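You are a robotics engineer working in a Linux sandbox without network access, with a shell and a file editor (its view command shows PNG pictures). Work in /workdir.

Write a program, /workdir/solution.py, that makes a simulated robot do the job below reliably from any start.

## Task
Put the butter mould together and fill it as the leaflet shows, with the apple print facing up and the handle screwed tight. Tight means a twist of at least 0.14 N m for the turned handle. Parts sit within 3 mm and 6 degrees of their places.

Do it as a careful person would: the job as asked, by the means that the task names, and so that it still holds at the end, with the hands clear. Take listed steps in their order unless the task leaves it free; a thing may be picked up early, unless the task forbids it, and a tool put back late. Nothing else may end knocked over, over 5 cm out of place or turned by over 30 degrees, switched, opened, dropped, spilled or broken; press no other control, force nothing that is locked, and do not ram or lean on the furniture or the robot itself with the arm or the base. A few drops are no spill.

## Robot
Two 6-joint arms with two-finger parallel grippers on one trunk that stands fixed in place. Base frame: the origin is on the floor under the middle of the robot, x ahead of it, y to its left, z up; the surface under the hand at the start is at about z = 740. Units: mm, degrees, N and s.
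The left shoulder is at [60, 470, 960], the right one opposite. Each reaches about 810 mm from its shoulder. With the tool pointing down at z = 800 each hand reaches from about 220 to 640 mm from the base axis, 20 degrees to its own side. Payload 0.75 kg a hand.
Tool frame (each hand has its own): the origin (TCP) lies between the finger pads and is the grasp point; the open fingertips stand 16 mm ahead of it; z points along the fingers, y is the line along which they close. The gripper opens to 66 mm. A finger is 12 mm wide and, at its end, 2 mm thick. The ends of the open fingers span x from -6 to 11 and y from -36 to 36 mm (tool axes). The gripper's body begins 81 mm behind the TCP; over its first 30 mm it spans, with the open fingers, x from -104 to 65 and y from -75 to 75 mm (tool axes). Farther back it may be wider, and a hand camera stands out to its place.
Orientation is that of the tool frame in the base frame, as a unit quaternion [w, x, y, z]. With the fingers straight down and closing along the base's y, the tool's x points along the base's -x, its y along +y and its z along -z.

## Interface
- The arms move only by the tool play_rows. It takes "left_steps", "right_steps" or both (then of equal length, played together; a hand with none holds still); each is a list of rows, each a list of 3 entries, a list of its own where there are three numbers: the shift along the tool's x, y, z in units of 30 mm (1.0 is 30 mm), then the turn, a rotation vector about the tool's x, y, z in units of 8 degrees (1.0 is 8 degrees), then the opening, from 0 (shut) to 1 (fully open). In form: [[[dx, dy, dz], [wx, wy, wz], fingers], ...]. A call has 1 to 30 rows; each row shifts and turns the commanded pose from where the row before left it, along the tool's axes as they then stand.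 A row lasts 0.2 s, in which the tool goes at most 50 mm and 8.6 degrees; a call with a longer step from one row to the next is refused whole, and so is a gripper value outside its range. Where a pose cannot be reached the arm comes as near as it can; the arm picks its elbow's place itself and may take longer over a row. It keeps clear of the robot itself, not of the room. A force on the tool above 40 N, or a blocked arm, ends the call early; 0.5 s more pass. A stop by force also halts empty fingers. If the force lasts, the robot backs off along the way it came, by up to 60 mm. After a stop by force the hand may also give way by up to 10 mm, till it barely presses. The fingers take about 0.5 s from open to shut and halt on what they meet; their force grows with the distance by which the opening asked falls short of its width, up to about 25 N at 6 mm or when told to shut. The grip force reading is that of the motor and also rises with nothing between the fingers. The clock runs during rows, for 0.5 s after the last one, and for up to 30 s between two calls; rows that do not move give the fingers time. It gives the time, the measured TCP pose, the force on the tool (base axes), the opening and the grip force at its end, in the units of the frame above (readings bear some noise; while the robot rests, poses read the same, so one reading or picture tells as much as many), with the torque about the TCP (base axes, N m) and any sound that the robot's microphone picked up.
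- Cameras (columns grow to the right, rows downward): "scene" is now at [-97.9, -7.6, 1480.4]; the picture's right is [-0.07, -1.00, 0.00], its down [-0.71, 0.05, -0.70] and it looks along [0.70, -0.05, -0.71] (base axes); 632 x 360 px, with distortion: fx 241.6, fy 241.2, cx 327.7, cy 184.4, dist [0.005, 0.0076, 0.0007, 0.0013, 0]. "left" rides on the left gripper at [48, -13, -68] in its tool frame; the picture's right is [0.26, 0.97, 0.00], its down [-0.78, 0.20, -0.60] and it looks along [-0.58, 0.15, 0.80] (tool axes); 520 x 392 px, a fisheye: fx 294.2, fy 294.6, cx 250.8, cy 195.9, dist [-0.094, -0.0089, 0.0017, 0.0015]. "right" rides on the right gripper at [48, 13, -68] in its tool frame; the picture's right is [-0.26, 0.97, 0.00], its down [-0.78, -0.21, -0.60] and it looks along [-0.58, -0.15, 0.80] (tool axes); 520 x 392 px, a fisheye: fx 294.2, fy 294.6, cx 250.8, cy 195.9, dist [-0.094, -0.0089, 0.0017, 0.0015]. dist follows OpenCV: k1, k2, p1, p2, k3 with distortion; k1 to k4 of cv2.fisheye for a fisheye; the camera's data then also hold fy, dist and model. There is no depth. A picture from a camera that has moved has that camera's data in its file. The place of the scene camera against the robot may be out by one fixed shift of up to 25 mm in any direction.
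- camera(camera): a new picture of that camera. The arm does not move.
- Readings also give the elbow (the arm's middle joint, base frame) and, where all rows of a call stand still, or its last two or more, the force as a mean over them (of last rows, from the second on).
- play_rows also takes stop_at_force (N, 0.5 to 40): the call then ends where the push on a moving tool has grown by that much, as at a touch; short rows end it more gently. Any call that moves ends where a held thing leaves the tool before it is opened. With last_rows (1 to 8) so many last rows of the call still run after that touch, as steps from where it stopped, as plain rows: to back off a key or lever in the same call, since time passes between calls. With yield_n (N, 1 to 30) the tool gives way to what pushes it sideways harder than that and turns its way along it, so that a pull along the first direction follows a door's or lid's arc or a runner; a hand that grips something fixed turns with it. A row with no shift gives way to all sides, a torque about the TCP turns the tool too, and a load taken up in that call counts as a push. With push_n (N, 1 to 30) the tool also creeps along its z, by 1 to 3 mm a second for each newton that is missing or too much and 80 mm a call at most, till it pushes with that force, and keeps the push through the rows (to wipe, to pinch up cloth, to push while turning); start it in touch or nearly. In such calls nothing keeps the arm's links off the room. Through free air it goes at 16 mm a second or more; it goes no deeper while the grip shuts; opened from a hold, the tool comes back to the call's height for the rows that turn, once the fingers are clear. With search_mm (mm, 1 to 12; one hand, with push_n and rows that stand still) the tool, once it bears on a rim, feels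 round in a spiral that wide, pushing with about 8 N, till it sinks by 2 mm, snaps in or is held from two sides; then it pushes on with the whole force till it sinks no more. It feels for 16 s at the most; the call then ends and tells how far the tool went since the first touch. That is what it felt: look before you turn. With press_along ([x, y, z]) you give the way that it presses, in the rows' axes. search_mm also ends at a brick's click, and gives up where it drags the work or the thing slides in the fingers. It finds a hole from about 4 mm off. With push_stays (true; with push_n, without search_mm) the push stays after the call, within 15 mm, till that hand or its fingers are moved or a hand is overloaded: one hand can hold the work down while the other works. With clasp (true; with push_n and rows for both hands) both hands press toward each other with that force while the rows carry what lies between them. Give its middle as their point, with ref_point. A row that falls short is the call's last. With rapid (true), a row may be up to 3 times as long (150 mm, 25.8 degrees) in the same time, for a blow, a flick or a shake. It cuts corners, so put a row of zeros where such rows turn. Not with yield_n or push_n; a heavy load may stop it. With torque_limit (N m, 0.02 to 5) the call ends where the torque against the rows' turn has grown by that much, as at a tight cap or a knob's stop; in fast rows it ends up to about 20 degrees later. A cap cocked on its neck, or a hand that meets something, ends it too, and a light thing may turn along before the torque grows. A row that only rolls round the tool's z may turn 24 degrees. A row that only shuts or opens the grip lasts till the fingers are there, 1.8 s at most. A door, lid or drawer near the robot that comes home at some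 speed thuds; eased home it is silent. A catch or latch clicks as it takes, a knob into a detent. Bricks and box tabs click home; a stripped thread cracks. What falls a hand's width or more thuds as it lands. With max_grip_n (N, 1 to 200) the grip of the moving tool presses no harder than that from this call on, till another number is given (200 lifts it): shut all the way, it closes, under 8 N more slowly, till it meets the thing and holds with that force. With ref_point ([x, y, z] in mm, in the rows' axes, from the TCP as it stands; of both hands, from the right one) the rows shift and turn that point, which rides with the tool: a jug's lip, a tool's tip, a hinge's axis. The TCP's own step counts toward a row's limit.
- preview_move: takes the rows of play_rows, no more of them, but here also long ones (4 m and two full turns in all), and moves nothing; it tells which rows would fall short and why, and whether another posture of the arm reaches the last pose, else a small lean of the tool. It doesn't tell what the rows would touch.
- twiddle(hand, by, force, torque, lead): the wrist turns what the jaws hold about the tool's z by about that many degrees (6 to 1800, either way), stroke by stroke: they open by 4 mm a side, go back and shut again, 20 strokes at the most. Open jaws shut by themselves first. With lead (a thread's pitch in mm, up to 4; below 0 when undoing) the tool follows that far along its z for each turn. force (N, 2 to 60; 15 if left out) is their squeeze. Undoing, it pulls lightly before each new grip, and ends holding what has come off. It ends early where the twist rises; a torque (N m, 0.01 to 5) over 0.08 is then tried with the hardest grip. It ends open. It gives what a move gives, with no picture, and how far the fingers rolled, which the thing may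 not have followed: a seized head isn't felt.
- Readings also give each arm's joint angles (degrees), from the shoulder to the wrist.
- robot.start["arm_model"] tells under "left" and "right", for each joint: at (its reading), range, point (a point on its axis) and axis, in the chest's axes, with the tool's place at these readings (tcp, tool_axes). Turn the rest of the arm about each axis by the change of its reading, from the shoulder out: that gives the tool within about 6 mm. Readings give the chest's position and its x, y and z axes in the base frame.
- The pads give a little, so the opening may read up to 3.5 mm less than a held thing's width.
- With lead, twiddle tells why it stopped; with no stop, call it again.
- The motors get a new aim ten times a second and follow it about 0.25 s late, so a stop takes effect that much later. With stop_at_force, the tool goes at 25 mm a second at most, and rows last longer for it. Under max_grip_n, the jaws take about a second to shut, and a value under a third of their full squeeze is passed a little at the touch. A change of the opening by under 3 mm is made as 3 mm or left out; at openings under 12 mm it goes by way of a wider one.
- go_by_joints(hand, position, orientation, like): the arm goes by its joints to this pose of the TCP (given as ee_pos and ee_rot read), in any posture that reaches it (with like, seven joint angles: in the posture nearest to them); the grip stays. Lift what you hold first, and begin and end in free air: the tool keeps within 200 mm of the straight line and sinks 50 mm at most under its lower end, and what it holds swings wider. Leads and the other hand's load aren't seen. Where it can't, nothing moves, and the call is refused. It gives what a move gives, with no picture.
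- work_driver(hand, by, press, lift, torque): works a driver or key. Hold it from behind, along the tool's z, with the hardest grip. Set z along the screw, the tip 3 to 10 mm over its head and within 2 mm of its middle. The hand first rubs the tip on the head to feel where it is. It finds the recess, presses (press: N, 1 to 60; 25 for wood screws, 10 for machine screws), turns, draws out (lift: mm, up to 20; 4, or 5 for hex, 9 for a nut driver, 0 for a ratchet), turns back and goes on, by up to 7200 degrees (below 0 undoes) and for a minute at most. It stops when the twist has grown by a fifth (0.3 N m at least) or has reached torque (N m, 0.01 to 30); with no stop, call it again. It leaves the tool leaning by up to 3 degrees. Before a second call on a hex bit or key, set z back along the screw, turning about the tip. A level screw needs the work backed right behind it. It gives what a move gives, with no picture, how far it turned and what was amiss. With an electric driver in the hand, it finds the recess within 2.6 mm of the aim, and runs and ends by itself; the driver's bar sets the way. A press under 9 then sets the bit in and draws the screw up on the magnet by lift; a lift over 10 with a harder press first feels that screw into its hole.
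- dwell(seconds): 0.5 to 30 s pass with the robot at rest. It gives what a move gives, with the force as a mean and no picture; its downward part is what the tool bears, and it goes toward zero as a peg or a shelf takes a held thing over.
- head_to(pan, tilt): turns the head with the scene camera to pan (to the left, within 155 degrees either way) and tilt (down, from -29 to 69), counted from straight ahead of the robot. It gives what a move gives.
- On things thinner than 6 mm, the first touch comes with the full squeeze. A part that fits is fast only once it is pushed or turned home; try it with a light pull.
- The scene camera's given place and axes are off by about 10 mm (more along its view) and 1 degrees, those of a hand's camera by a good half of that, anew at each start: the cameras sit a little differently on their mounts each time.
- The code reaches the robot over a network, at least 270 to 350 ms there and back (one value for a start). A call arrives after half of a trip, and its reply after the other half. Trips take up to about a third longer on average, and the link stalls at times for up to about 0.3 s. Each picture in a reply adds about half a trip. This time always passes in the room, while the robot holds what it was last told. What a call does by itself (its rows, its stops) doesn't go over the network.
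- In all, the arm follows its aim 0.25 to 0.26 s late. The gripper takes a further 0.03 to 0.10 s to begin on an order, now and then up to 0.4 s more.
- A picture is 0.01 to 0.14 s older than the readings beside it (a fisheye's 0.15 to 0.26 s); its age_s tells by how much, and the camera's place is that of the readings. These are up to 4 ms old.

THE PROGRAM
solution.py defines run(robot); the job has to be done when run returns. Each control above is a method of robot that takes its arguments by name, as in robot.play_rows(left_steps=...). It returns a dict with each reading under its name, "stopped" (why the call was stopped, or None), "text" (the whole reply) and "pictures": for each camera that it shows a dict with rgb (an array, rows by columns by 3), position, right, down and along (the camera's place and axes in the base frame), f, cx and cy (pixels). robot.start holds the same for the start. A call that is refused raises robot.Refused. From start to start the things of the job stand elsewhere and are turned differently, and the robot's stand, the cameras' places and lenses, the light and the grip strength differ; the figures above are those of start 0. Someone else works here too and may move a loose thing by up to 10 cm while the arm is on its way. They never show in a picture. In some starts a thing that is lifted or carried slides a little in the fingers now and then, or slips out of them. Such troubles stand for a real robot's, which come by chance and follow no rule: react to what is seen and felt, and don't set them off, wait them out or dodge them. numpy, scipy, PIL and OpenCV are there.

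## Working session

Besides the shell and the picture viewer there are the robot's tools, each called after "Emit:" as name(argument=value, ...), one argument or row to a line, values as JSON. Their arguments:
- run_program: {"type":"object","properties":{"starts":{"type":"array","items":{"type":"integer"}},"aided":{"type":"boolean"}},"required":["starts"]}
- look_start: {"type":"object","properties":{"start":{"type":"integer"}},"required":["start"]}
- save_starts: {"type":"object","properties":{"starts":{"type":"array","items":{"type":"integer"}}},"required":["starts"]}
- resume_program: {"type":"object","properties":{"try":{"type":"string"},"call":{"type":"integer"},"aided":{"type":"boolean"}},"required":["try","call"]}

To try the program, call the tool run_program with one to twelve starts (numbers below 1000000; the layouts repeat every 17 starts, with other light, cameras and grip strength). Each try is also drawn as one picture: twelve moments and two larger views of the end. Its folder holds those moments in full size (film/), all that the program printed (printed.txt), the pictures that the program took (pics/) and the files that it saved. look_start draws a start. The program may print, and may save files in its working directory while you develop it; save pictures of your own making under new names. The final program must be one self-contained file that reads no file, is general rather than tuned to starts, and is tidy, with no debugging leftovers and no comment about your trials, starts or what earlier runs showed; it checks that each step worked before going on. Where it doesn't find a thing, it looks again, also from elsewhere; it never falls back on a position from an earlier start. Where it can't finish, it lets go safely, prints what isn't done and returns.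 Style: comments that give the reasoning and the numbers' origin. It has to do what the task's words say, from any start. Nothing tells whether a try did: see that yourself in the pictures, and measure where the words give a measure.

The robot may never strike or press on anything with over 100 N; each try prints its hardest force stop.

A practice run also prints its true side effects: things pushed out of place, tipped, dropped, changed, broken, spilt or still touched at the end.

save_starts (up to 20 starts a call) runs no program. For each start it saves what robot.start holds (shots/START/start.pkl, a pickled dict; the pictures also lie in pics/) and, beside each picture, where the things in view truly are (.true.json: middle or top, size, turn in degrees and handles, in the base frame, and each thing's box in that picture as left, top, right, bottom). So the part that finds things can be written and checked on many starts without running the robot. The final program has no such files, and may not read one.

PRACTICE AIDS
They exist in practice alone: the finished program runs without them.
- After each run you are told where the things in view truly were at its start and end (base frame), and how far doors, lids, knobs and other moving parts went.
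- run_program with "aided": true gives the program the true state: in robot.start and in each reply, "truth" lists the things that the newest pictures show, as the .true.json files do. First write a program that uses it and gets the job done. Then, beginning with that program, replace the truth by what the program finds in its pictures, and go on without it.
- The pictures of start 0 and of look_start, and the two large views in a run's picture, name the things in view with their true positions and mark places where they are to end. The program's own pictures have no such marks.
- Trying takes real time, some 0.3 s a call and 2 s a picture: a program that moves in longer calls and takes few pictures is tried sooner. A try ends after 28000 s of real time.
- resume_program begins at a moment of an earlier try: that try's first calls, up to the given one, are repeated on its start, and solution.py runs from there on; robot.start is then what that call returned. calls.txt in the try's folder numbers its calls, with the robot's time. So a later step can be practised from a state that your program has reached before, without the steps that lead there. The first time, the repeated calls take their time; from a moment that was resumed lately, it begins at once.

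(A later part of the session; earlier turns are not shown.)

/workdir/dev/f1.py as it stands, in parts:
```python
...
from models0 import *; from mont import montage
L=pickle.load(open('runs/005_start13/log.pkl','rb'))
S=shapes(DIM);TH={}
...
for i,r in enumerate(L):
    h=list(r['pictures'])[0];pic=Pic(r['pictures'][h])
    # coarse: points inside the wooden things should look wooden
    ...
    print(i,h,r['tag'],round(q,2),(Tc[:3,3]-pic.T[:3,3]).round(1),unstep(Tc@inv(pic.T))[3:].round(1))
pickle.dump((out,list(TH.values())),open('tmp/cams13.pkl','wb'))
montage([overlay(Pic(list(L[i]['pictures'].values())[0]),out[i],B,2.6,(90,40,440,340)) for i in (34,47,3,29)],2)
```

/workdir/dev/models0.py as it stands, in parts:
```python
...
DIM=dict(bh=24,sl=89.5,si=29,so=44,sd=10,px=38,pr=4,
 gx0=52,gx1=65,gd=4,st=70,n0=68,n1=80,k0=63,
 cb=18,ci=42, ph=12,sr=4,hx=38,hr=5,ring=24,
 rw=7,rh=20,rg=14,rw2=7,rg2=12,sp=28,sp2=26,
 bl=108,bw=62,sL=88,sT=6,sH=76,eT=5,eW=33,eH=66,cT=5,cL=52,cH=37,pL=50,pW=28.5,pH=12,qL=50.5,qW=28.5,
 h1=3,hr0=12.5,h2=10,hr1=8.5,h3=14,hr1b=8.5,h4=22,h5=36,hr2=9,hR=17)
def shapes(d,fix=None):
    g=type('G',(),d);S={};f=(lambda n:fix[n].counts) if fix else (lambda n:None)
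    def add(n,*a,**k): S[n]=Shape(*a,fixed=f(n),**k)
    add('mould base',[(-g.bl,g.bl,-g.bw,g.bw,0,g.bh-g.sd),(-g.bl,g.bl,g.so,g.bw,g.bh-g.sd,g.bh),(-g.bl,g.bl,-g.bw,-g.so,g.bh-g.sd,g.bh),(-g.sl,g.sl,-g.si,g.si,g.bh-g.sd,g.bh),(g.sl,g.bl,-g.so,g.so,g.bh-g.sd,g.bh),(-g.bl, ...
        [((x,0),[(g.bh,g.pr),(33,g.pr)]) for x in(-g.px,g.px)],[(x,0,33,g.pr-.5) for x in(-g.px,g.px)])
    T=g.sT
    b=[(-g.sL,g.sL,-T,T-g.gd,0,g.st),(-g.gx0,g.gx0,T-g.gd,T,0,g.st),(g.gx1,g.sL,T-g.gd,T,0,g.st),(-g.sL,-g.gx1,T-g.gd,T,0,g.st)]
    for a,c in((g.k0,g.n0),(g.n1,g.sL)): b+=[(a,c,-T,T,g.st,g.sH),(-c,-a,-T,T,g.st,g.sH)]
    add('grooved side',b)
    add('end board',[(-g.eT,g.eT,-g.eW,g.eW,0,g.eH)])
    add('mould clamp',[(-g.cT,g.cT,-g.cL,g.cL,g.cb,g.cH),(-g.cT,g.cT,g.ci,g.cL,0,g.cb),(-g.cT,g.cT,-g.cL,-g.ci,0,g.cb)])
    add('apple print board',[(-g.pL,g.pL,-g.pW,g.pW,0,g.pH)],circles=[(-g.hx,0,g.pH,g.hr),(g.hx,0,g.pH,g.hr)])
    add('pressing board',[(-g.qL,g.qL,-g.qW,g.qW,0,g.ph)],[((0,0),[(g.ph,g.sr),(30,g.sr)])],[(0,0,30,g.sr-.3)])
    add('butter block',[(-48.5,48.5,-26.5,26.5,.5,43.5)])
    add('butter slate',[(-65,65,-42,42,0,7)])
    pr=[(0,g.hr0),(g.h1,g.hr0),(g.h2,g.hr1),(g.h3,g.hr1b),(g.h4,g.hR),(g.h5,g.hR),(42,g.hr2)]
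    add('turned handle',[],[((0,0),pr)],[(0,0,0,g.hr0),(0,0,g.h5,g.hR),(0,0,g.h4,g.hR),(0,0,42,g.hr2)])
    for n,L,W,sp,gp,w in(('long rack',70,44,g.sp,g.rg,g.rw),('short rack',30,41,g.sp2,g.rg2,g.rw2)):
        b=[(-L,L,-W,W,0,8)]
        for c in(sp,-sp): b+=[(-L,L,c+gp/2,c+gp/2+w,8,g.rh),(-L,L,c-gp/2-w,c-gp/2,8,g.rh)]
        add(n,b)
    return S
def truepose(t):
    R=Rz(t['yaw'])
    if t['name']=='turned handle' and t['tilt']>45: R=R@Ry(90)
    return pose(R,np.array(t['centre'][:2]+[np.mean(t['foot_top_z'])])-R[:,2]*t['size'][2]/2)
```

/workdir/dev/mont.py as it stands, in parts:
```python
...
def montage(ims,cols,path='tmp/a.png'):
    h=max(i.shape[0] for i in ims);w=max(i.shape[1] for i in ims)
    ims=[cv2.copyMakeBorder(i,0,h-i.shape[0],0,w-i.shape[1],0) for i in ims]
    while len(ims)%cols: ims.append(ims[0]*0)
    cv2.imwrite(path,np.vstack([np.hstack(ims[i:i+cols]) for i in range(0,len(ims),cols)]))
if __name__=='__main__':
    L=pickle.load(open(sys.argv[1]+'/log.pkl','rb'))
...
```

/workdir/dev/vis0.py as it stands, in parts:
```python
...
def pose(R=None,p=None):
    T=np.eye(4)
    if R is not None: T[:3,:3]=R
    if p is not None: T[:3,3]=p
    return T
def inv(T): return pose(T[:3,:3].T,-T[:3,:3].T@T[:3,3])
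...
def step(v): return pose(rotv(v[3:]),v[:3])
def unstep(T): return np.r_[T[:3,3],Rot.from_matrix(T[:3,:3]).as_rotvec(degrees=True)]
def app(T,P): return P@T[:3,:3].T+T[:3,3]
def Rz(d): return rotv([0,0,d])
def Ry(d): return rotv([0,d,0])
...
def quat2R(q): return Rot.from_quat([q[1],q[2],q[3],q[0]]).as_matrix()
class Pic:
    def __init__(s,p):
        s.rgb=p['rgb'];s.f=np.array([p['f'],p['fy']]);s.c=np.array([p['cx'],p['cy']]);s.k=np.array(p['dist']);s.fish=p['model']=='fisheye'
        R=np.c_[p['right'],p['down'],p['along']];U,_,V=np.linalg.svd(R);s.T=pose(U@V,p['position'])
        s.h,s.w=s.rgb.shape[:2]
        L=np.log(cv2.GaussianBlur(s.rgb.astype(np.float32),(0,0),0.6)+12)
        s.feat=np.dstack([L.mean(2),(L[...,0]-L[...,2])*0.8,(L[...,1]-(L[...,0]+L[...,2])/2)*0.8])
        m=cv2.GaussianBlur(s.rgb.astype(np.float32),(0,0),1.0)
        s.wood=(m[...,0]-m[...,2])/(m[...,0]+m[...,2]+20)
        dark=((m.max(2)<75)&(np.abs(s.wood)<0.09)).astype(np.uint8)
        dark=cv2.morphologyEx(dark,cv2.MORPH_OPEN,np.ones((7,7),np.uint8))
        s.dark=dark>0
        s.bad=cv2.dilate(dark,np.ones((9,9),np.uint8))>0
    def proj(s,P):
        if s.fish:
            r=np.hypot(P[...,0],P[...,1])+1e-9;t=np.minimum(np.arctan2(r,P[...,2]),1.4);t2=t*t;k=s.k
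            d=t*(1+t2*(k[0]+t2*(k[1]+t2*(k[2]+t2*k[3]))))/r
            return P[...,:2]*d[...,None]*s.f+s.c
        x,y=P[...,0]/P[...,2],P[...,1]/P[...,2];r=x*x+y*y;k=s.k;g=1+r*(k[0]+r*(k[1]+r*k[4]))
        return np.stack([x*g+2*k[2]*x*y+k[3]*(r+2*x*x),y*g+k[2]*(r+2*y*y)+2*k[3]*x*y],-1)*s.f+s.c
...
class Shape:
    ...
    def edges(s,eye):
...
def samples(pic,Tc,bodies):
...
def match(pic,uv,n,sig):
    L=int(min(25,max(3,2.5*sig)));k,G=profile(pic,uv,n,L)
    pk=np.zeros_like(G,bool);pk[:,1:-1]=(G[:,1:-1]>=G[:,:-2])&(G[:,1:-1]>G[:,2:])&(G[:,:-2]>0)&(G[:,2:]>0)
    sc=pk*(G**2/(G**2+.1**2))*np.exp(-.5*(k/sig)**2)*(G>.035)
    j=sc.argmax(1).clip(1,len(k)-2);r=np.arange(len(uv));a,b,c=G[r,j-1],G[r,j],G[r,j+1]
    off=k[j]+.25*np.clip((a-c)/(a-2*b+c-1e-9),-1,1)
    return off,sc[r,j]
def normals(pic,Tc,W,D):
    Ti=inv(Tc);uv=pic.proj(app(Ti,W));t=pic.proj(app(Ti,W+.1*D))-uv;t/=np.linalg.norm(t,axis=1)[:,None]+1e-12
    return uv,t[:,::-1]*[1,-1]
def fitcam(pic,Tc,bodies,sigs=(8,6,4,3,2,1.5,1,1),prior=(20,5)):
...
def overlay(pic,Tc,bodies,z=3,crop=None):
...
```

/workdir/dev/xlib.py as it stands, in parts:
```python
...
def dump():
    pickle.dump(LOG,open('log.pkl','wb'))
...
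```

View /workdir/tmp/a.png

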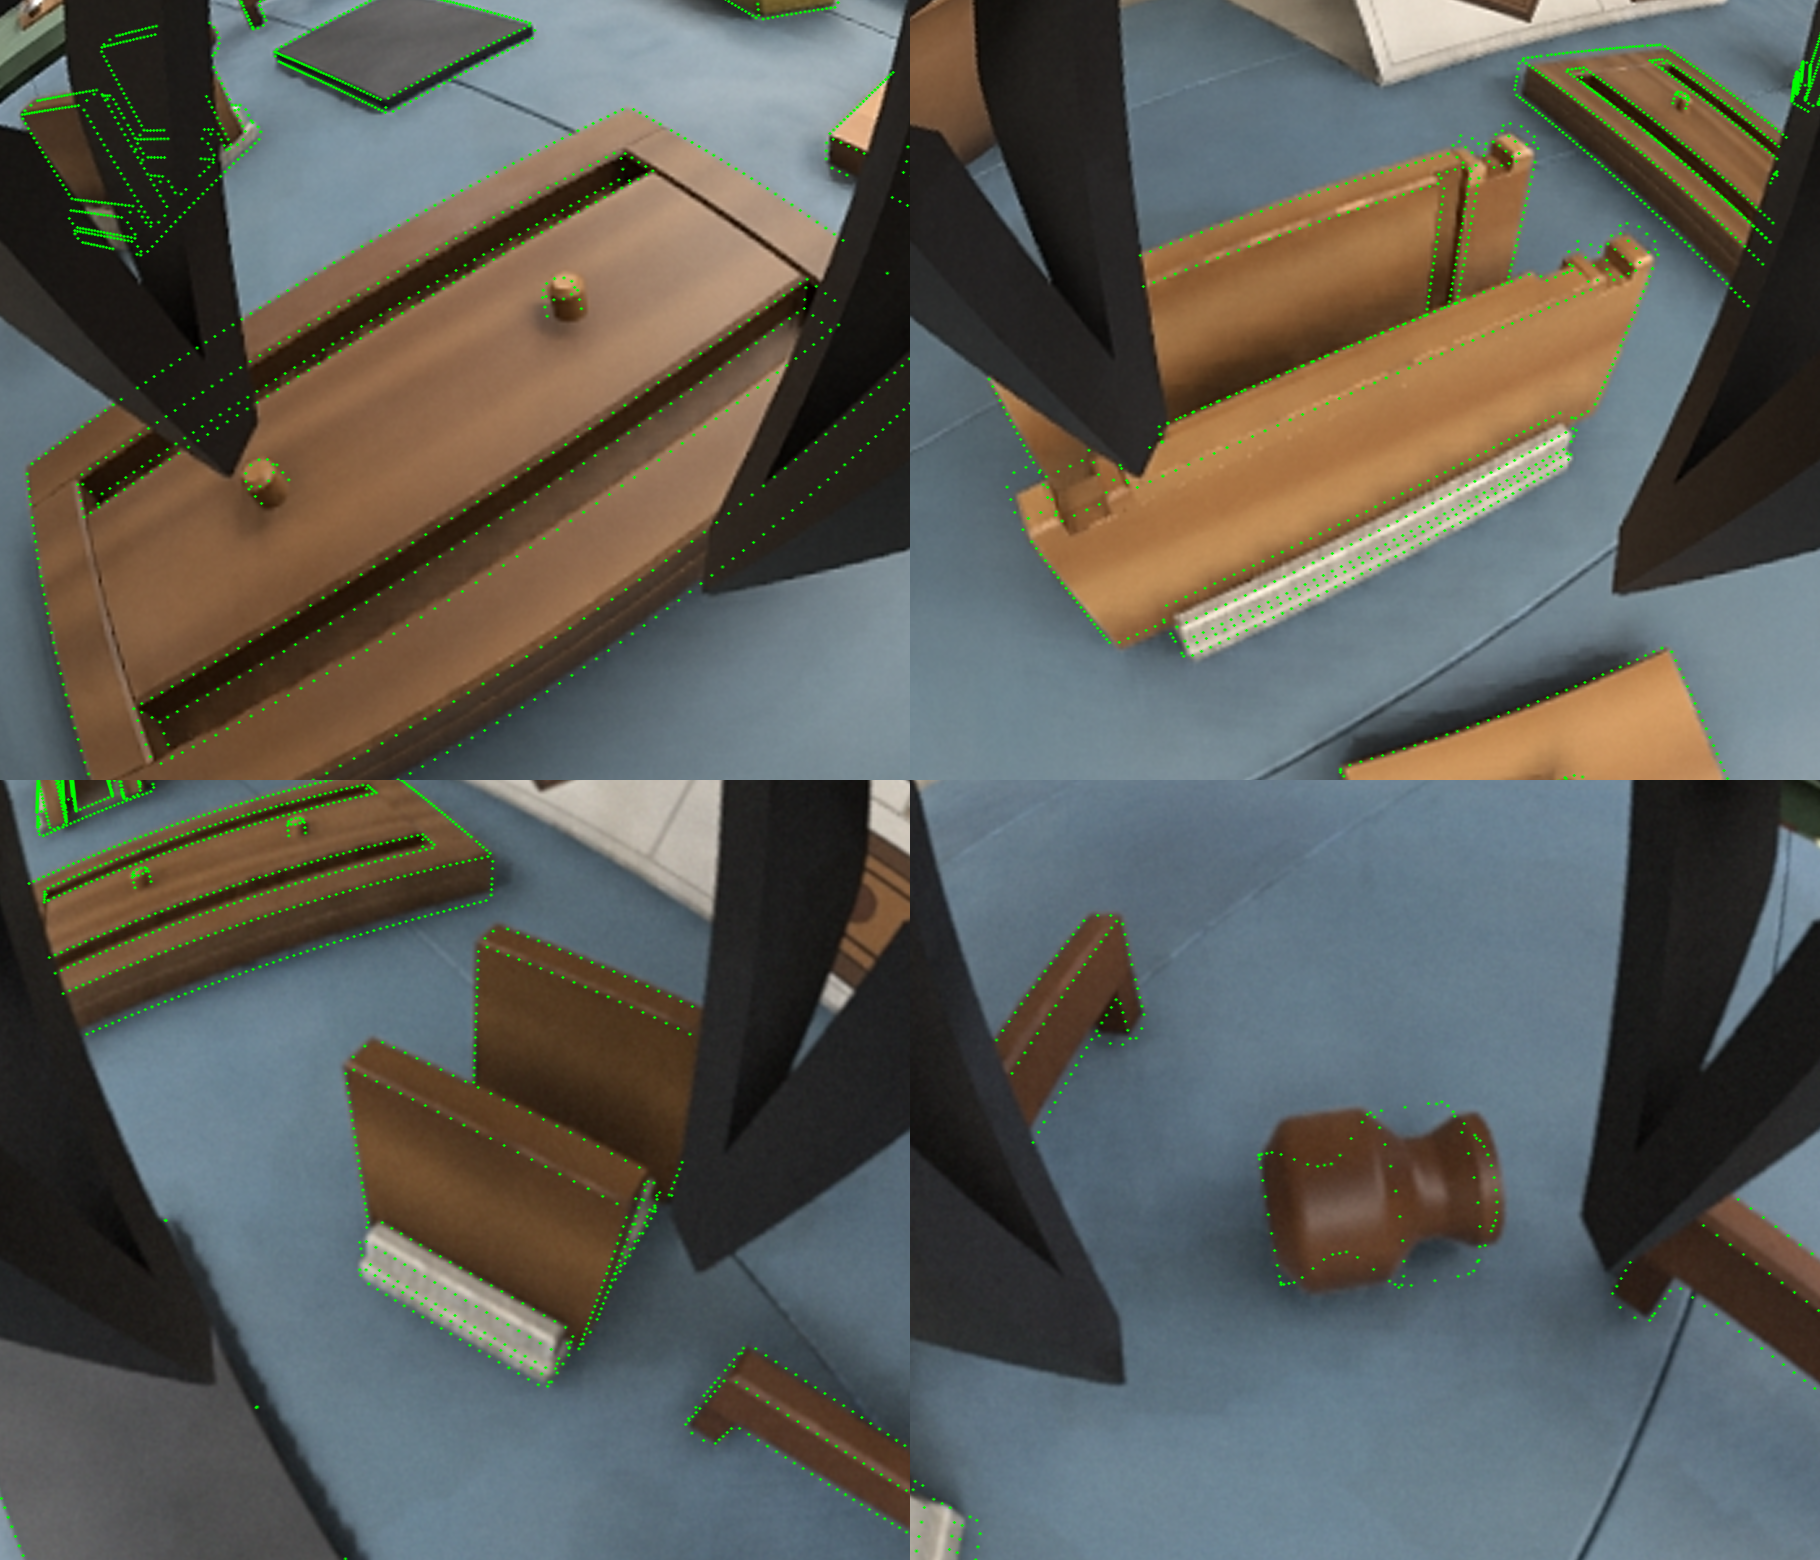

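```bash
cd /workdir; cat > dev/rect.py <<'EOF'
import sys; sys.path.insert(0,'dev')
from models0 import *; from mont import montage
def rect(pic,Tc,T,o,u,v,ur,vr,z=5):
    U,V=np.meshgrid(np.arange(ur[0],ur[1],1/z),np.arange(vr[1],vr[0],-1/z))
    P=np.array(o)+U[...,None]*np.array(u)+V[...,None]*np.array(v)
    uv=pic.proj(app(inv(Tc)@T,P)).astype(np.float32)
    im=cv2.remap(pic.rgb[:,:,::-1],uv[...,0],uv[...,1],cv2.INTER_CUBIC)
    im=np.clip(im*1.3,0,255).astype(np.uint8)
    for a in range(int(np.ceil(ur[0]/10))*10,ur[1],10):
        x=int((a-ur[0])*z);cv2.putText(im,str(a),(x-8,12),0,.4,(0,255,255),1)
        for b in range(int(np.ceil(vr[0]/10))*10,vr[1],10):
            y=int((vr[1]-b)*z);cv2.drawMarker(im,(x,y),(0,255,0),cv2.MARKER_CROSS,5,1);cv2.putText(im,str(b),(0,y+4),0,.4,(0,255,255),1)
    return im
if __name__=='__main__':
    L=pickle.load(open('runs/005_start13/log.pkl','rb'));C,TH=pickle.load(open('tmp/cams13.pkl','rb'))
    P=lambda i:Pic(list(L[i]['pictures'].values())[0])
    sd=[truepose(t) for t in TH if t['name']=='grooved side']
    ims=[]
    for i,k,y in((45,0,6),(45,1,-6),(48,1,6),(54,1,6),(47,0,-6),(51,1,-6)):
        ims.append(rect(P(i),C[i],sd[k],(0,y,0),(1,0,0),(0,0,1),(-95,95),(30,90),5))
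    for i,k in((46,0),(49,0),(52,1),(55,1)):
        ims.append(rect(P(i),C[i],sd[k],(0,0,70),(1,0,0),(0,1,0),(-95,95),(-20,20),5))
    montage(ims,2)
EOF
python dev/rect.py
```

```text
(no output)
```

View /workdir/tmp/a.png

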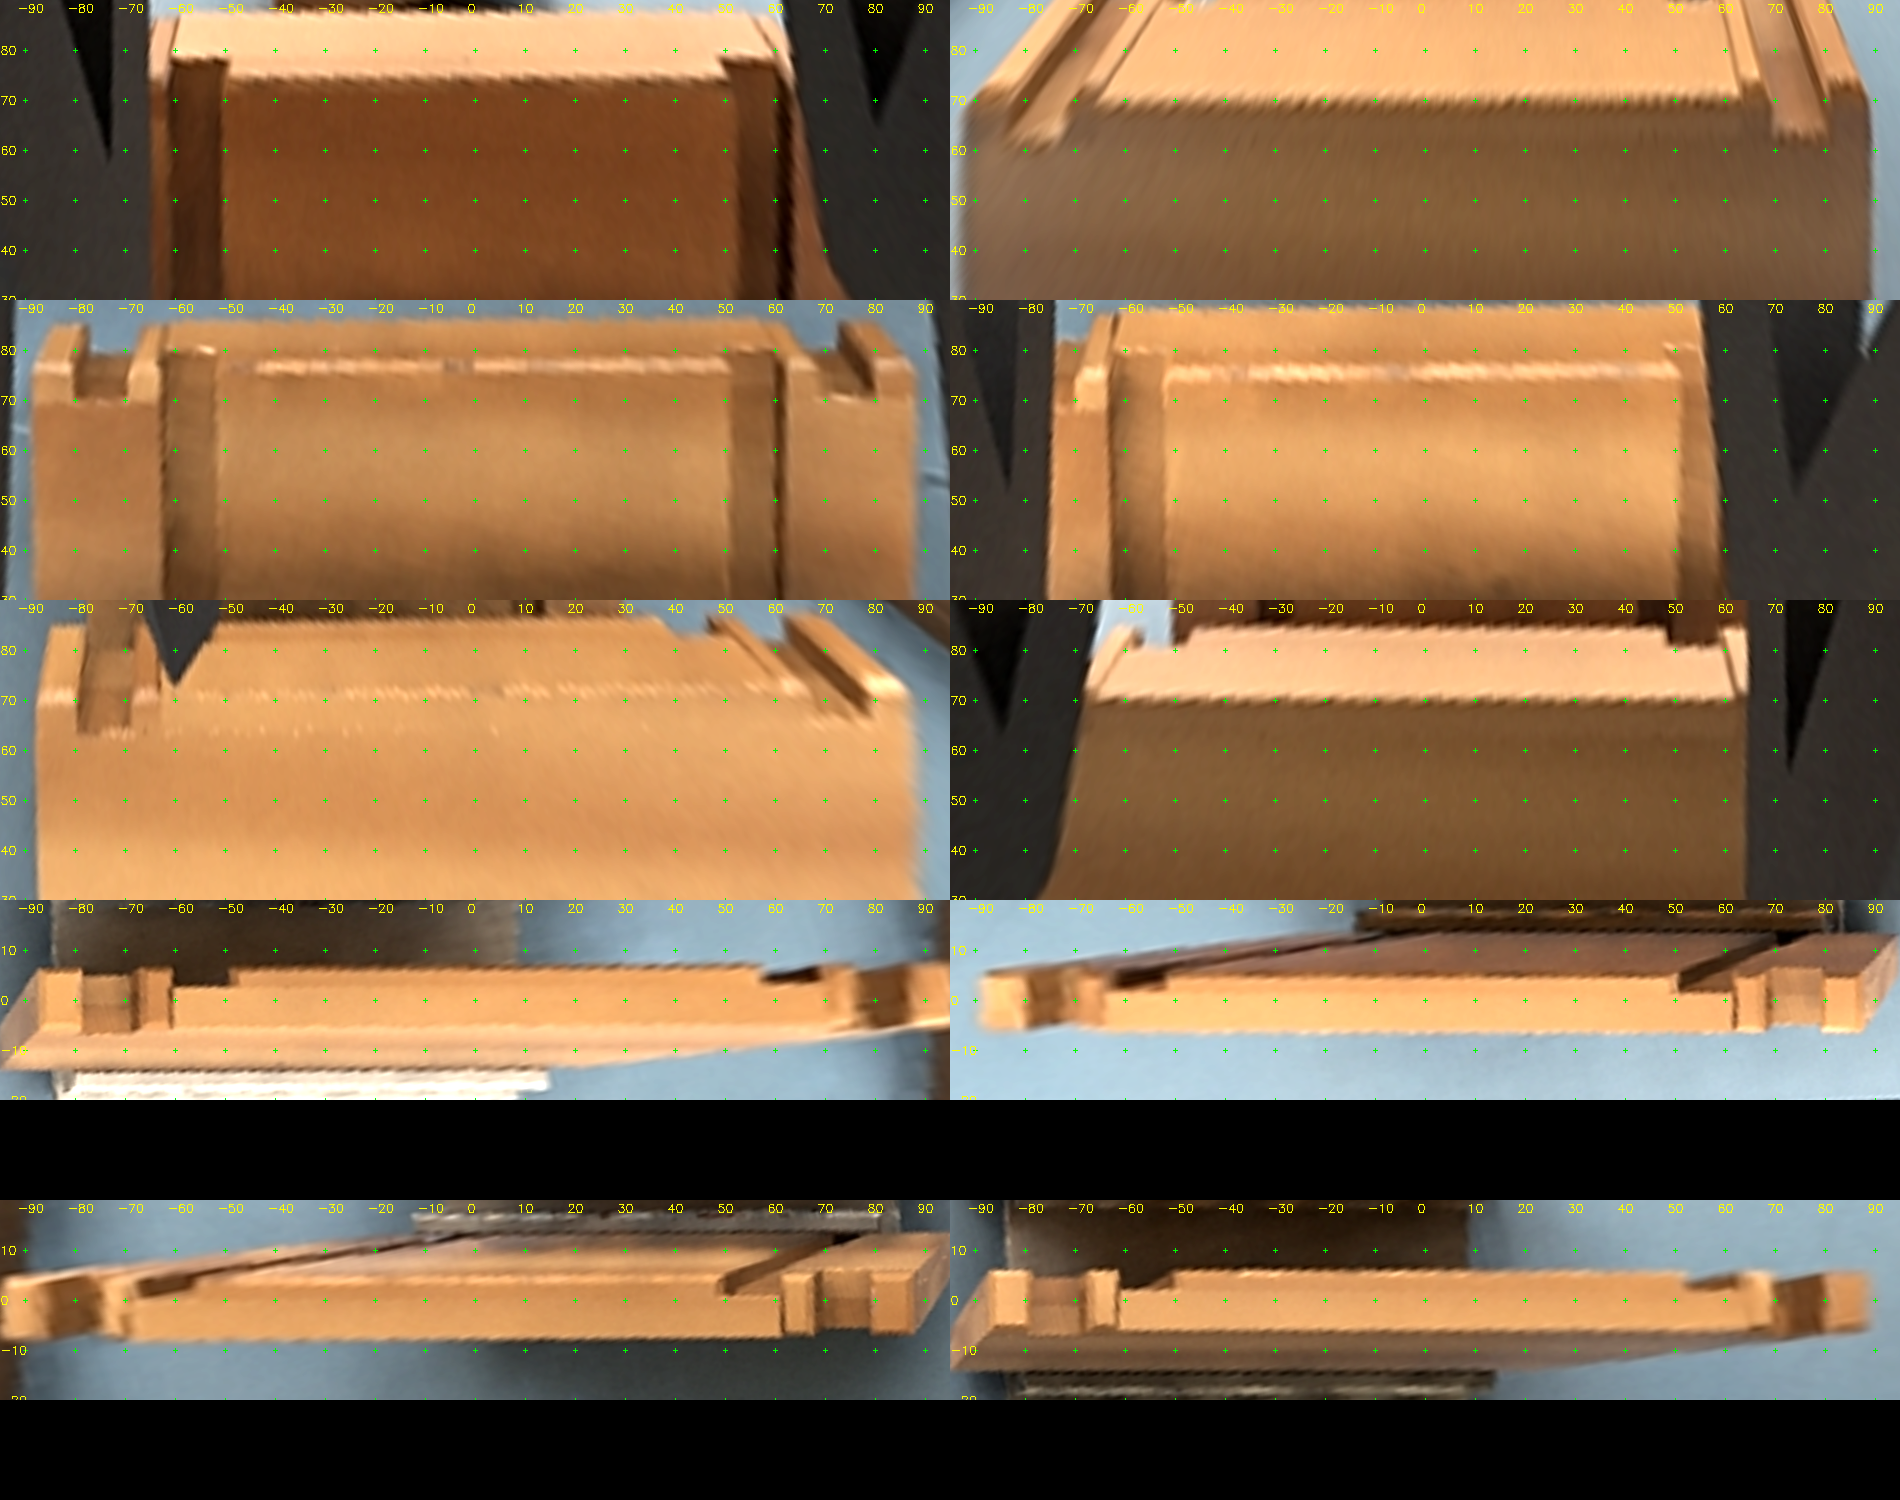

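```bash
cd /workdir; python - <<'EOF'
import re
s=open('dev/models0.py').read()
s=s.replace("gx0=52,gx1=65,gd=4,st=70,n0=68,n1=80,k0=63,","gx0=51,gx1=62,gd=4,st=68,n0=68.5,n1=79.5,")
a=s.index("    b=[(-g.sL,g.sL,-T,T-g.gd");b=s.index("    add('grooved side'")
s=s[:a]+"""    b=[(-g.gx1,g.gx1,-T,T-g.gd,0,g.sH),(-g.gx0,g.gx0,T-g.gd,T,0,g.sH),(g.gx1,g.sL,-T,T,0,g.st),(-g.sL,-g.gx1,-T,T,0,g.st)]
    for a,c in((g.gx1,g.n0),(g.n1,g.sL)): b+=[(a,c,-T,T,g.st,g.sH),(-c,-a,-T,T,g.st,g.sH)]
"""+s[b:]
s=s.replace("R=R@Ry(90)","R=R@Ry(-90)").replace("pr=4","pr=3.5")
open('dev/models0.py','w').write(s)
s=open('dev/vis0.py').read()
s=s.replace("(np.abs(s.wood)<0.09)","(np.abs(s.wood)<0.13)")
open('dev/vis0.py','w').write(s)
EOF
cat > dev/ba.py <<'EOF'
import sys; sys.path.insert(0,'dev')
from models0 import *; from mont import montage
import scipy.sparse as sp, scipy.sparse.linalg as spl
L=pickle.load(open('runs/005_start13/log.pkl','rb'));C,TH=pickle.load(open('tmp/cams13.pkl','rb'))
pics=[Pic(list(r['pictures'].values())[0]) for r in L]
d=dict(DIM);S=shapes(d);TH=[t for t in TH if t['name'] in S];T=[truepose(t) for t in TH];T0=[t.copy() for t in T]
keys=[k for k in d if k!='ring'];nd=len(keys);nb=len(T);rng=np.random.default_rng(0)
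use=[]
for i,pic in enumerate(pics):
    B=[(S[t['name']],X) for t,X in zip(TH,T)]
    Tc,q=fitcam(pic,C[i],B,(3,2,1.5))
    if q<.52:
        j=i-1 if i else 1
        Tc2,q2=fitcam(pic,C[j]@inv(pics[j].T)@pic.T,B)
        if q2>q: Tc,q=Tc2,q2
    C[i]=Tc
    if q>.45: use.append(i)
print(len(use))
N=nd+6*nb+6*len(pics)+4; intr=np.zeros(4)
for it,sig in enumerate((2.5,2,1.5,1.2,1,1)):
    S=shapes(d);S1=[shapes({**d,k:d[k]+.01},S) for k in keys];H=np.zeros((N,N));g=np.zeros(N);rs=[]
    for i in use:
        pic=pics[i];Tc=C[i];B=[(S[t['name']],X) for t,X in zip(TH,T)]
        for b,(idx,W,D,E) in enumerate(samples(pic,Tc,B)):
            if len(idx)==0: continue
            uv,n=normals(pic,Tc,W,D);off,w=match(pic,uv,n,sig);w=w/(1+(off/(.6*sig))**2)*np.minimum(1,(170/np.linalg.norm(W-Tc[:3,3],axis=1))**2)
            f=lambda Tc_,W_:((pic.proj(app(inv(Tc_),W_))-uv)*n).sum(1)/.01
            nm=TH[b]['name'];eye=app(inv(T[b]),Tc[:3,3]);cols=[];J=[]
            P0=S[nm].edges(eye)[0]
            for k in range(nd):
                s1=S1[k][nm]
                if np.array_equal(s1.P,S[nm].P) and not s1.lathes: continue
                P1=s1.edges(eye)[0]
                if np.abs(P1-P0).max()>1e-6: cols.append(k);J.append(f(Tc,app(T[b],P1[idx])))
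            for k,e in enumerate(np.eye(6)):
                cols.append(nd+6*b+k);J.append(f(Tc,app(T[b]@step(e*.01),P0[idx])))
                cols.append(nd+6*nb+6*i+k);J.append(f(Tc@step(e*.01),W))
            m=(uv-pic.c)/pic.f
            cols+=[N-4,N-3,N-2,N-1];J+=[(m*n).sum(1),n[:,0],n[:,1],(m*n).sum(1)*(m*m).sum(1)]
            J=np.array(J).T;H[np.ix_(cols,cols)]+=J.T@(J*w[:,None]);g[cols]+=J.T@(w*off);rs+=list(off[w>.3])
    for k,key in enumerate(keys):
        s_=.02 if key in('bl',) else 3;H[k,k]+=1/s_**2;g[k]+=(DIM[key]-d[key])/s_**2
    for b in range(nb):
        sg=np.array([.3,.3,.02,.02,.02,.3]) if TH[b]['tilt']<45 else np.array([.3,.3,.3,.5,1,.3])
        if TH[b]['name'] in('grooved side','end board'): sg[3:5]=.2
        j=nd+6*b+np.arange(6);H[j,j]+=1/sg**2;g[j]+=unstep(inv(T[b])@T0[b])/sg**2
    H+=np.eye(N)*1e-3
    xi=np.linalg.solve(H,g)[-4:]
    x=np.linalg.solve(H[:-4,:-4],g[:-4])
    for k,key in enumerate(keys): d[key]+=x[k]
    for b in range(nb): T[b]=T[b]@step(x[nd+6*b:nd+6*b+6])
    for i in use: C[i]=C[i]@step(x[nd+6*nb+6*i:][:6])
    print(sig,np.std(rs).round(3),len(rs),'intr',xi.round(2))
print({k:round(float(v),2) for k,v in d.items()})
for b in range(nb): print(TH[b]['name'],unstep(inv(T0[b])@T[b]).round(2))
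pickle.dump((C,TH,T,d,use),open('tmp/ba13.pkl','wb'))
S=shapes(d);B=[(S[t['name']],X) for t,X in zip(TH,T)]
montage([overlay(pics[i],C[i],B,3,(150,70,370,300)) for i in (37,46,4,29,31,8)],3)
EOF
time python dev/ba.py
```

```text
61
2.5 0.607 22809 intr [-0.06  0.29 -0.38 -0.14]
2 0.463 23441 intr [-0.02  0.17 -0.28 -0.15]
1.5 0.364 22121 intr [ 0.01  0.17 -0.28 -0.16]
1.2 0.295 20457 intr [ 0.    0.2  -0.28 -0.16]
1 0.26 19100 intr [-0.02  0.23 -0.26 -0.12]
1 0.253 19381 intr [-0.01  0.26 -0.27 -0.12]
{'bh': 21.87, 'sl': 89.02, 'si': 29.03, 'so': 42.28, 'sd': 8.45, 'px': 38.67, 'pr': 3.58, 'gx0': 51.14, 'gx1': 62.12, 'gd': 3.6, 'st': 67.9, 'n0': 68.39, 'n1': 79.55, 'cb': 18.77, 'ci': 42.57, 'ph': 14.4, 'sr': 3.67, 'hx': 38.7, 'hr': 4.12, 'ring': 24.0, 'rw': 6.14, 'rh': 18.81, 'rg': 15.01, 'rw2': 6.13, 'rg2': 12.07, 'sp': 28.11, 'sp2': 26.09, 'bl': 107.98, 'bw': 61.62, 'sL': 87.91, 'sT': 5.95, 'sH': 74.45, 'eT': 4.89, 'eW': 32.61, 'eH': 65.03, 'cT': 4.86, 'cL': 51.83, 'cH': 35.2, 'pL': 50.01, 'pW': 28.53, 'pH': 11.28, 'qL': 50.23, 'qW': 28.29, 'h1': 3.84, 'hr0': 12.58, 'h2': 9.47, 'hr1': 9.83, 'h3': 15.23, 'hr1b': 9.77, 'h4': 22.23, 'h5': 36.74, 'hr2': 9.06, 'hR': 16.37}
mould base [ 0.48  0.15  0.01 -0.01  0.   -0.05]
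apple print board [-0.01 -0.67  0.    0.   -0.01  0.02]
grooved side [-0.1  -0.19  0.01  0.02 -0.03  0.35]
end board [ 0.21 -0.66  0.01 -0.07  0.08  0.38]
mould clamp [-0.19 -0.01  0.01  0.   -0.    0.03]
grooved side [ 0.54 -0.68 -0.01  0.16  0.04  0.36]
end board [ 0.06 -0.08 -0.01 -0.09 -0.22  0.3 ]
mould clamp [ 0.02 -0.43 -0.   -0.   -0.    0.3 ]
butter block [ 0.36 -0.42 -0.    0.   -0.    0.32]
pressing board [ 0.23  0.27  0.   -0.   -0.   -0.13]
turned handle [-0.02 -0.07 -0.56 -0.41  0.21 -0.  ]
short rack [-0.   -0.02  0.   -0.   -0.    0.02]
butter slate [ 0.17  0.01 -0.01  0.   -0.   -0.03]
long rack [-0.15 -0.49 -0.01  0.01 -0.    0.29]
real	0m36.606s
user	0m36.375s
sys	0m0.404s
```

View /workdir/tmp/a.png

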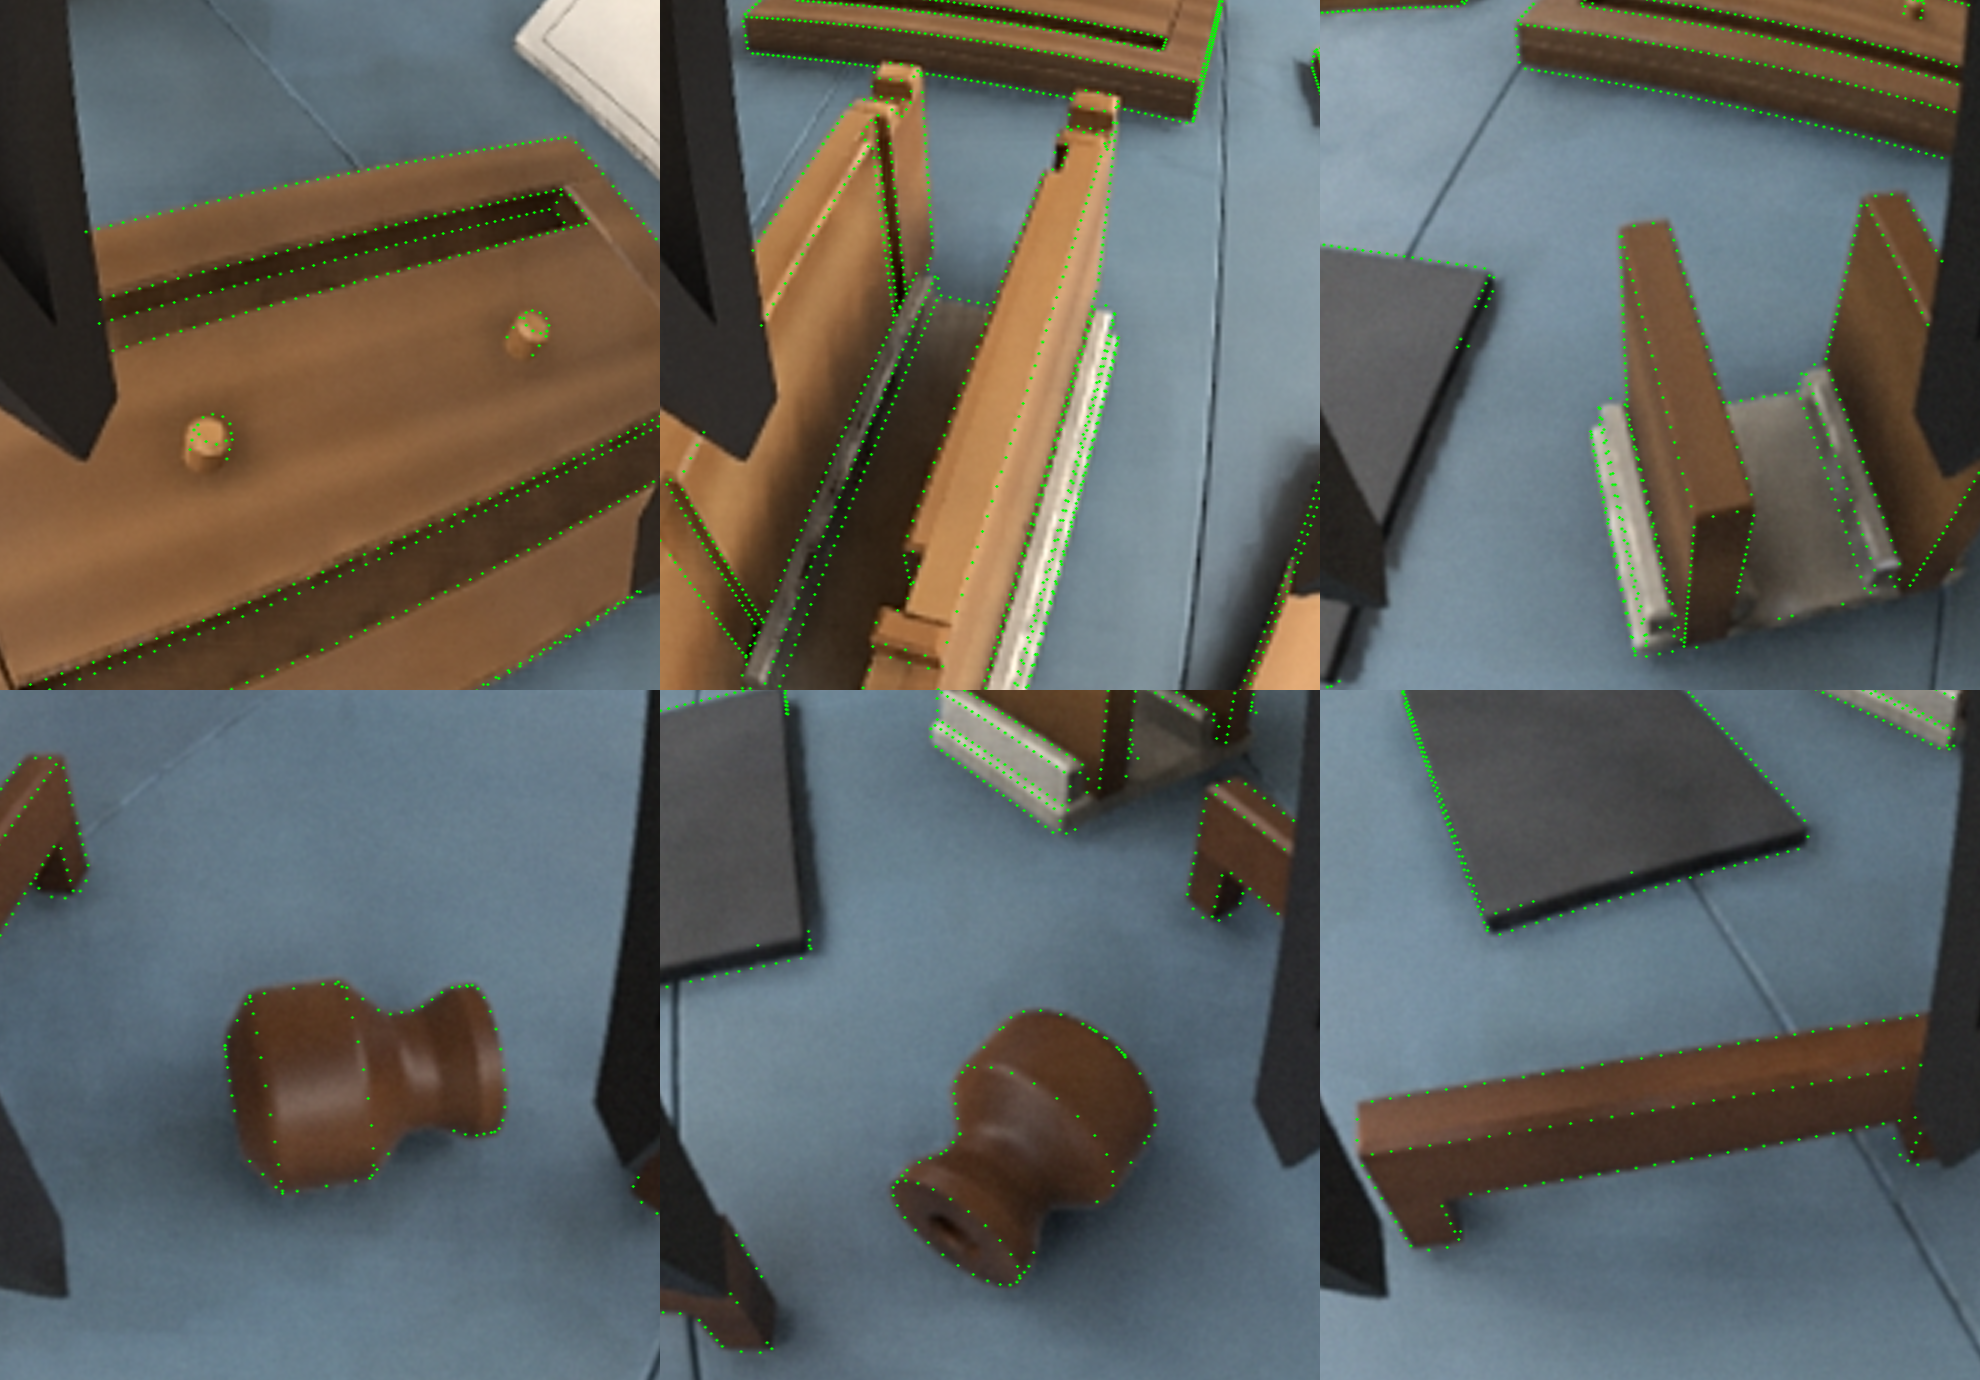

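```bash
cd /workdir; cat > dev/kin0.py <<'EOF'
import sys; sys.path.insert(0,'dev')
from vis0 import *
SH={'left':np.array([60,470,960.]),'right':np.array([60,-470,960.])}
L1,L2,L3,OFF=305.85,300.,199.73,11.227
def chain(hand,q):
    s=1 if hand=='right' else -1
    A=Rz(s*q[0]); F=A@Ry(q[1]+q[2]); G=F@Rz(s*q[3]); R=G@Ry(q[4])@Rz(s*q[5])
    e=SH[hand]+A@Ry(q[1]+OFF)@[0,0,L1]; w=e+F[:,2]*L2
    return pose(R,w+L3*R[:,2]),np.array([SH[hand],SH[hand],e,w,w,w]),np.array([[0,0,s],A[:,1],A[:,1],s*F[:,2],G[:,1],s*R[:,2]])
def fk(hand,q): return chain(hand,q)[0]
def ik(hand,T):
    R=T[:3,:3];w=T[:3,3]-L3*R[:,2]-SH[hand]
    a=np.degrees(np.arctan2(w[1],w[0])); r=np.hypot(w[0],w[1]); d=np.linalg.norm(w)
    c=(d*d-L1*L1-L2*L2)/(2*L1*L2)
    if c>1: return None
    e=np.arccos(c); b=np.arctan2(r,w[2])-np.arctan2(L2*np.sin(e),L1+L2*np.cos(e))
    q2=np.degrees(b)-OFF; q4=np.degrees(e)+OFF
    M=(Rz(a)@Ry(q2+q4)).T@R
    q5,q6,q7=Rot.from_matrix(M).as_euler('ZYZ',degrees=True)
    s=1 if hand=='right' else -1
    return np.array([s*a,q2,q4,s*q5,q6,s*q7])
EOF
cat > dev/k1.py <<'EOF'
import sys; sys.path.insert(0,'dev')
from kin0 import *
from scipy.optimize import least_squares
np.set_printoptions(suppress=True,linewidth=150)
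L=pickle.load(open('runs/005_start13/log.pkl','rb'));C,TH,T,d,use=pickle.load(open('tmp/ba13.pkl','rb'))
for h in('right','left'):
    I=[i for i in use if h in L[i]['pictures']]
    Q=np.array([np.delete(L[i]['state'][h+'_joint angles'],2) for i in I]);Tn=[Pic(L[i]['pictures'][h]).T for i in I]
    M=[inv(pose(quat2R(L[i]['state'][h+'_ee_rot']),L[i]['state'][h+'_ee_pos']))@t for i,t in zip(I,Tn)]
    print(np.mean([unstep(m) for m in M],0).round(2),np.std([unstep(m) for m in M],0).round(2))
    print('fk dev',np.std([unstep(inv(fk(h,q))@t@inv(m)) for q,t,m in zip(Q,Tn,M)],0).round(2))
    M0=M[0]
    def lev(q):
        X,P,A=chain(h,q);c=X[:3,3]-100*X[:3,2]
        return np.array([np.cross(c-p,[0,0,-1])@a for p,a in zip(P,A)])/500
    def res(x,full):
        out=[]
        for q,t,i in zip(Q,Tn,I):
            l=lev(q);dq=x[:6].copy()
            if full>0: dq+=x[12:18]*l
            if full>1: dq+=x[18:24]*np.tanh(l/.01)
            if full>2: dq+=x[24:30]*(q-Q.mean(0))/100
            P=fk(h,q+dq)@inv(fk(h,q))@t@step(x[6:12])
            if full>3: P=pose(None,SH[h])@step(x[30:36])@pose(None,-SH[h])@P
            e=np.r_[C[i][:3,3]-P[:3,3],unstep(C[i]@inv(P))[3:]];out.append(e)
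        return np.array(out)
    for full in range(5):
        r=least_squares(lambda x:np.r_[(res(x,full)*[1,1,1,3,3,3]).ravel(),x*.05],np.zeros(36),loss='soft_l1',f_scale=.5)
        e=res(r.x,full);print(h,full,(1.48*np.median(abs(e),0)).round(2),e.std(0).round(2));print('    ',r.x[:12+6*full].round(2))
EOF
python dev/k1.py
```

```text
[ 47.7   12.55 -68.48 -25.67 -33.38 100.78] [0.59 0.55 0.25 0.07 0.09 0.06]
fk dev [0.25 0.26 0.28 0.06 0.06 0.06]
right 0 [0.64 0.66 0.81 0.15 0.2  0.07] [0.96 1.42 0.95 0.46 0.36 0.14]
     [ 0.61  0.12  0.14 -1.25 -0.78 -2.67 -1.33  2.74 -5.01  0.12 -0.26  0.25]
right 1 [0.53 0.65 0.75 0.15 0.2  0.08] [0.95 1.43 0.92 0.46 0.36 0.14]
     [ 0.61 -0.34  0.12 -1.24 -0.56 -2.65 -1.37  1.75 -3.6   0.13 -0.25  0.24  0.    0.28 -0.06  2.4   0.13  0.  ]
right 2 [0.56 0.72 0.76 0.16 0.2  0.08] [0.95 1.42 0.92 0.46 0.36 0.14]
     [ 0.61 -0.17  0.07 -1.23 -0.56 -2.47 -1.52  1.8  -3.67  0.12 -0.14  0.1   0.    0.28 -0.09 -0.01 -2.23 -0.   -0.   -0.17  0.07  0.24  0.11  0.  ]
right 3 [0.53 0.73 0.83 0.16 0.2  0.08] [0.99 1.39 0.9  0.46 0.36 0.13]
     [ 0.62  0.09  0.12 -1.23 -0.48 -2.01 -1.92  1.47 -3.12  0.13  0.13 -0.27 -0.   -0.29 -0.29 -0.01 -1.51  0.   -0.    0.09  0.12  0.22  0.1  -0.
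  0.13  0.57 -0.21  1.9  -0.37  0.03]
right 4 [0.36 0.43 0.53 0.17 0.14 0.08] [0.84 1.35 0.7  0.48 0.33 0.12]
     [ 0.18 -1.4   0.33 -1.36  0.56 -2.66 -1.67  2.7  -4.86  0.1  -0.16  0.05 -0.    1.71 -2.33  0.02 -1.7   0.    0.   -1.4   0.33 -0.18  0.01  0.
  0.16 -0.01  0.25  1.36 -0.33  0.03 -1.63  1.93 -8.24 -0.18  0.61  0.19]
[ 47.55 -12.66 -67.51 -31.16 -23.98  72.4 ] [0.77 0.79 0.43 0.11 0.1  0.08]
fk dev [0.29 0.27 0.32 0.05 0.06 0.07]
left 0 [0.39 0.3  0.43 0.06 0.12 0.05] [0.84 0.4  0.55 0.11 0.25 0.07]
     [-0.24 -0.15  0.24  0.9  -0.49  7.45  7.42  0.86 -5.    0.19 -4.25  6.27]
left 1 [0.32 0.44 0.6  0.07 0.1  0.05] [0.74 0.41 0.54 0.1  0.24 0.07]
     [-0.23  0.67 -0.31  0.92 -0.83  9.74  9.5   2.46 -6.63  0.17 -5.63  8.11  0.   -0.64  1.3   4.74 -1.95  0.  ]
left 2 [0.34 0.48 0.59 0.08 0.11 0.05] [0.73 0.42 0.54 0.09 0.24 0.07]
     [-0.23  0.33 -0.15  0.94 -0.83  9.26  9.07  2.39 -6.65  0.16 -5.34  7.72 -0.   -0.63  1.31  0.01 -2.87 -0.   -0.    0.33 -0.15  0.21  0.05  0.  ]
left 3 [0.3  0.33 0.36 0.07 0.11 0.05] [0.69 0.35 0.46 0.1  0.24 0.07]
     [-0.23  0.37  0.29  0.93 -0.87  4.5   4.75  1.88 -6.98  0.2  -2.5   3.9   0.   -0.76 -0.21  0.13 -1.15  0.    0.    0.37  0.29  0.12 -0.07  0.
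  0.25 -0.02 -0.55  2.88  0.07  0.02]
left 4 [0.2  0.31 0.35 0.09 0.08 0.06] [0.71 0.33 0.42 0.1  0.23 0.07]
     [-0.12  0.58 -0.    0.83 -0.76  1.42  1.95  1.44 -6.66  0.2  -0.63  1.4  -0.   -0.81  0.26  0.12 -1.21 -0.    0.    0.58 -0.    0.19 -0.04 -0.
  0.06  0.37 -0.12  2.43  0.19  0.01 -0.99  0.32  0.74 -0.18 -0.08  0.12]
```

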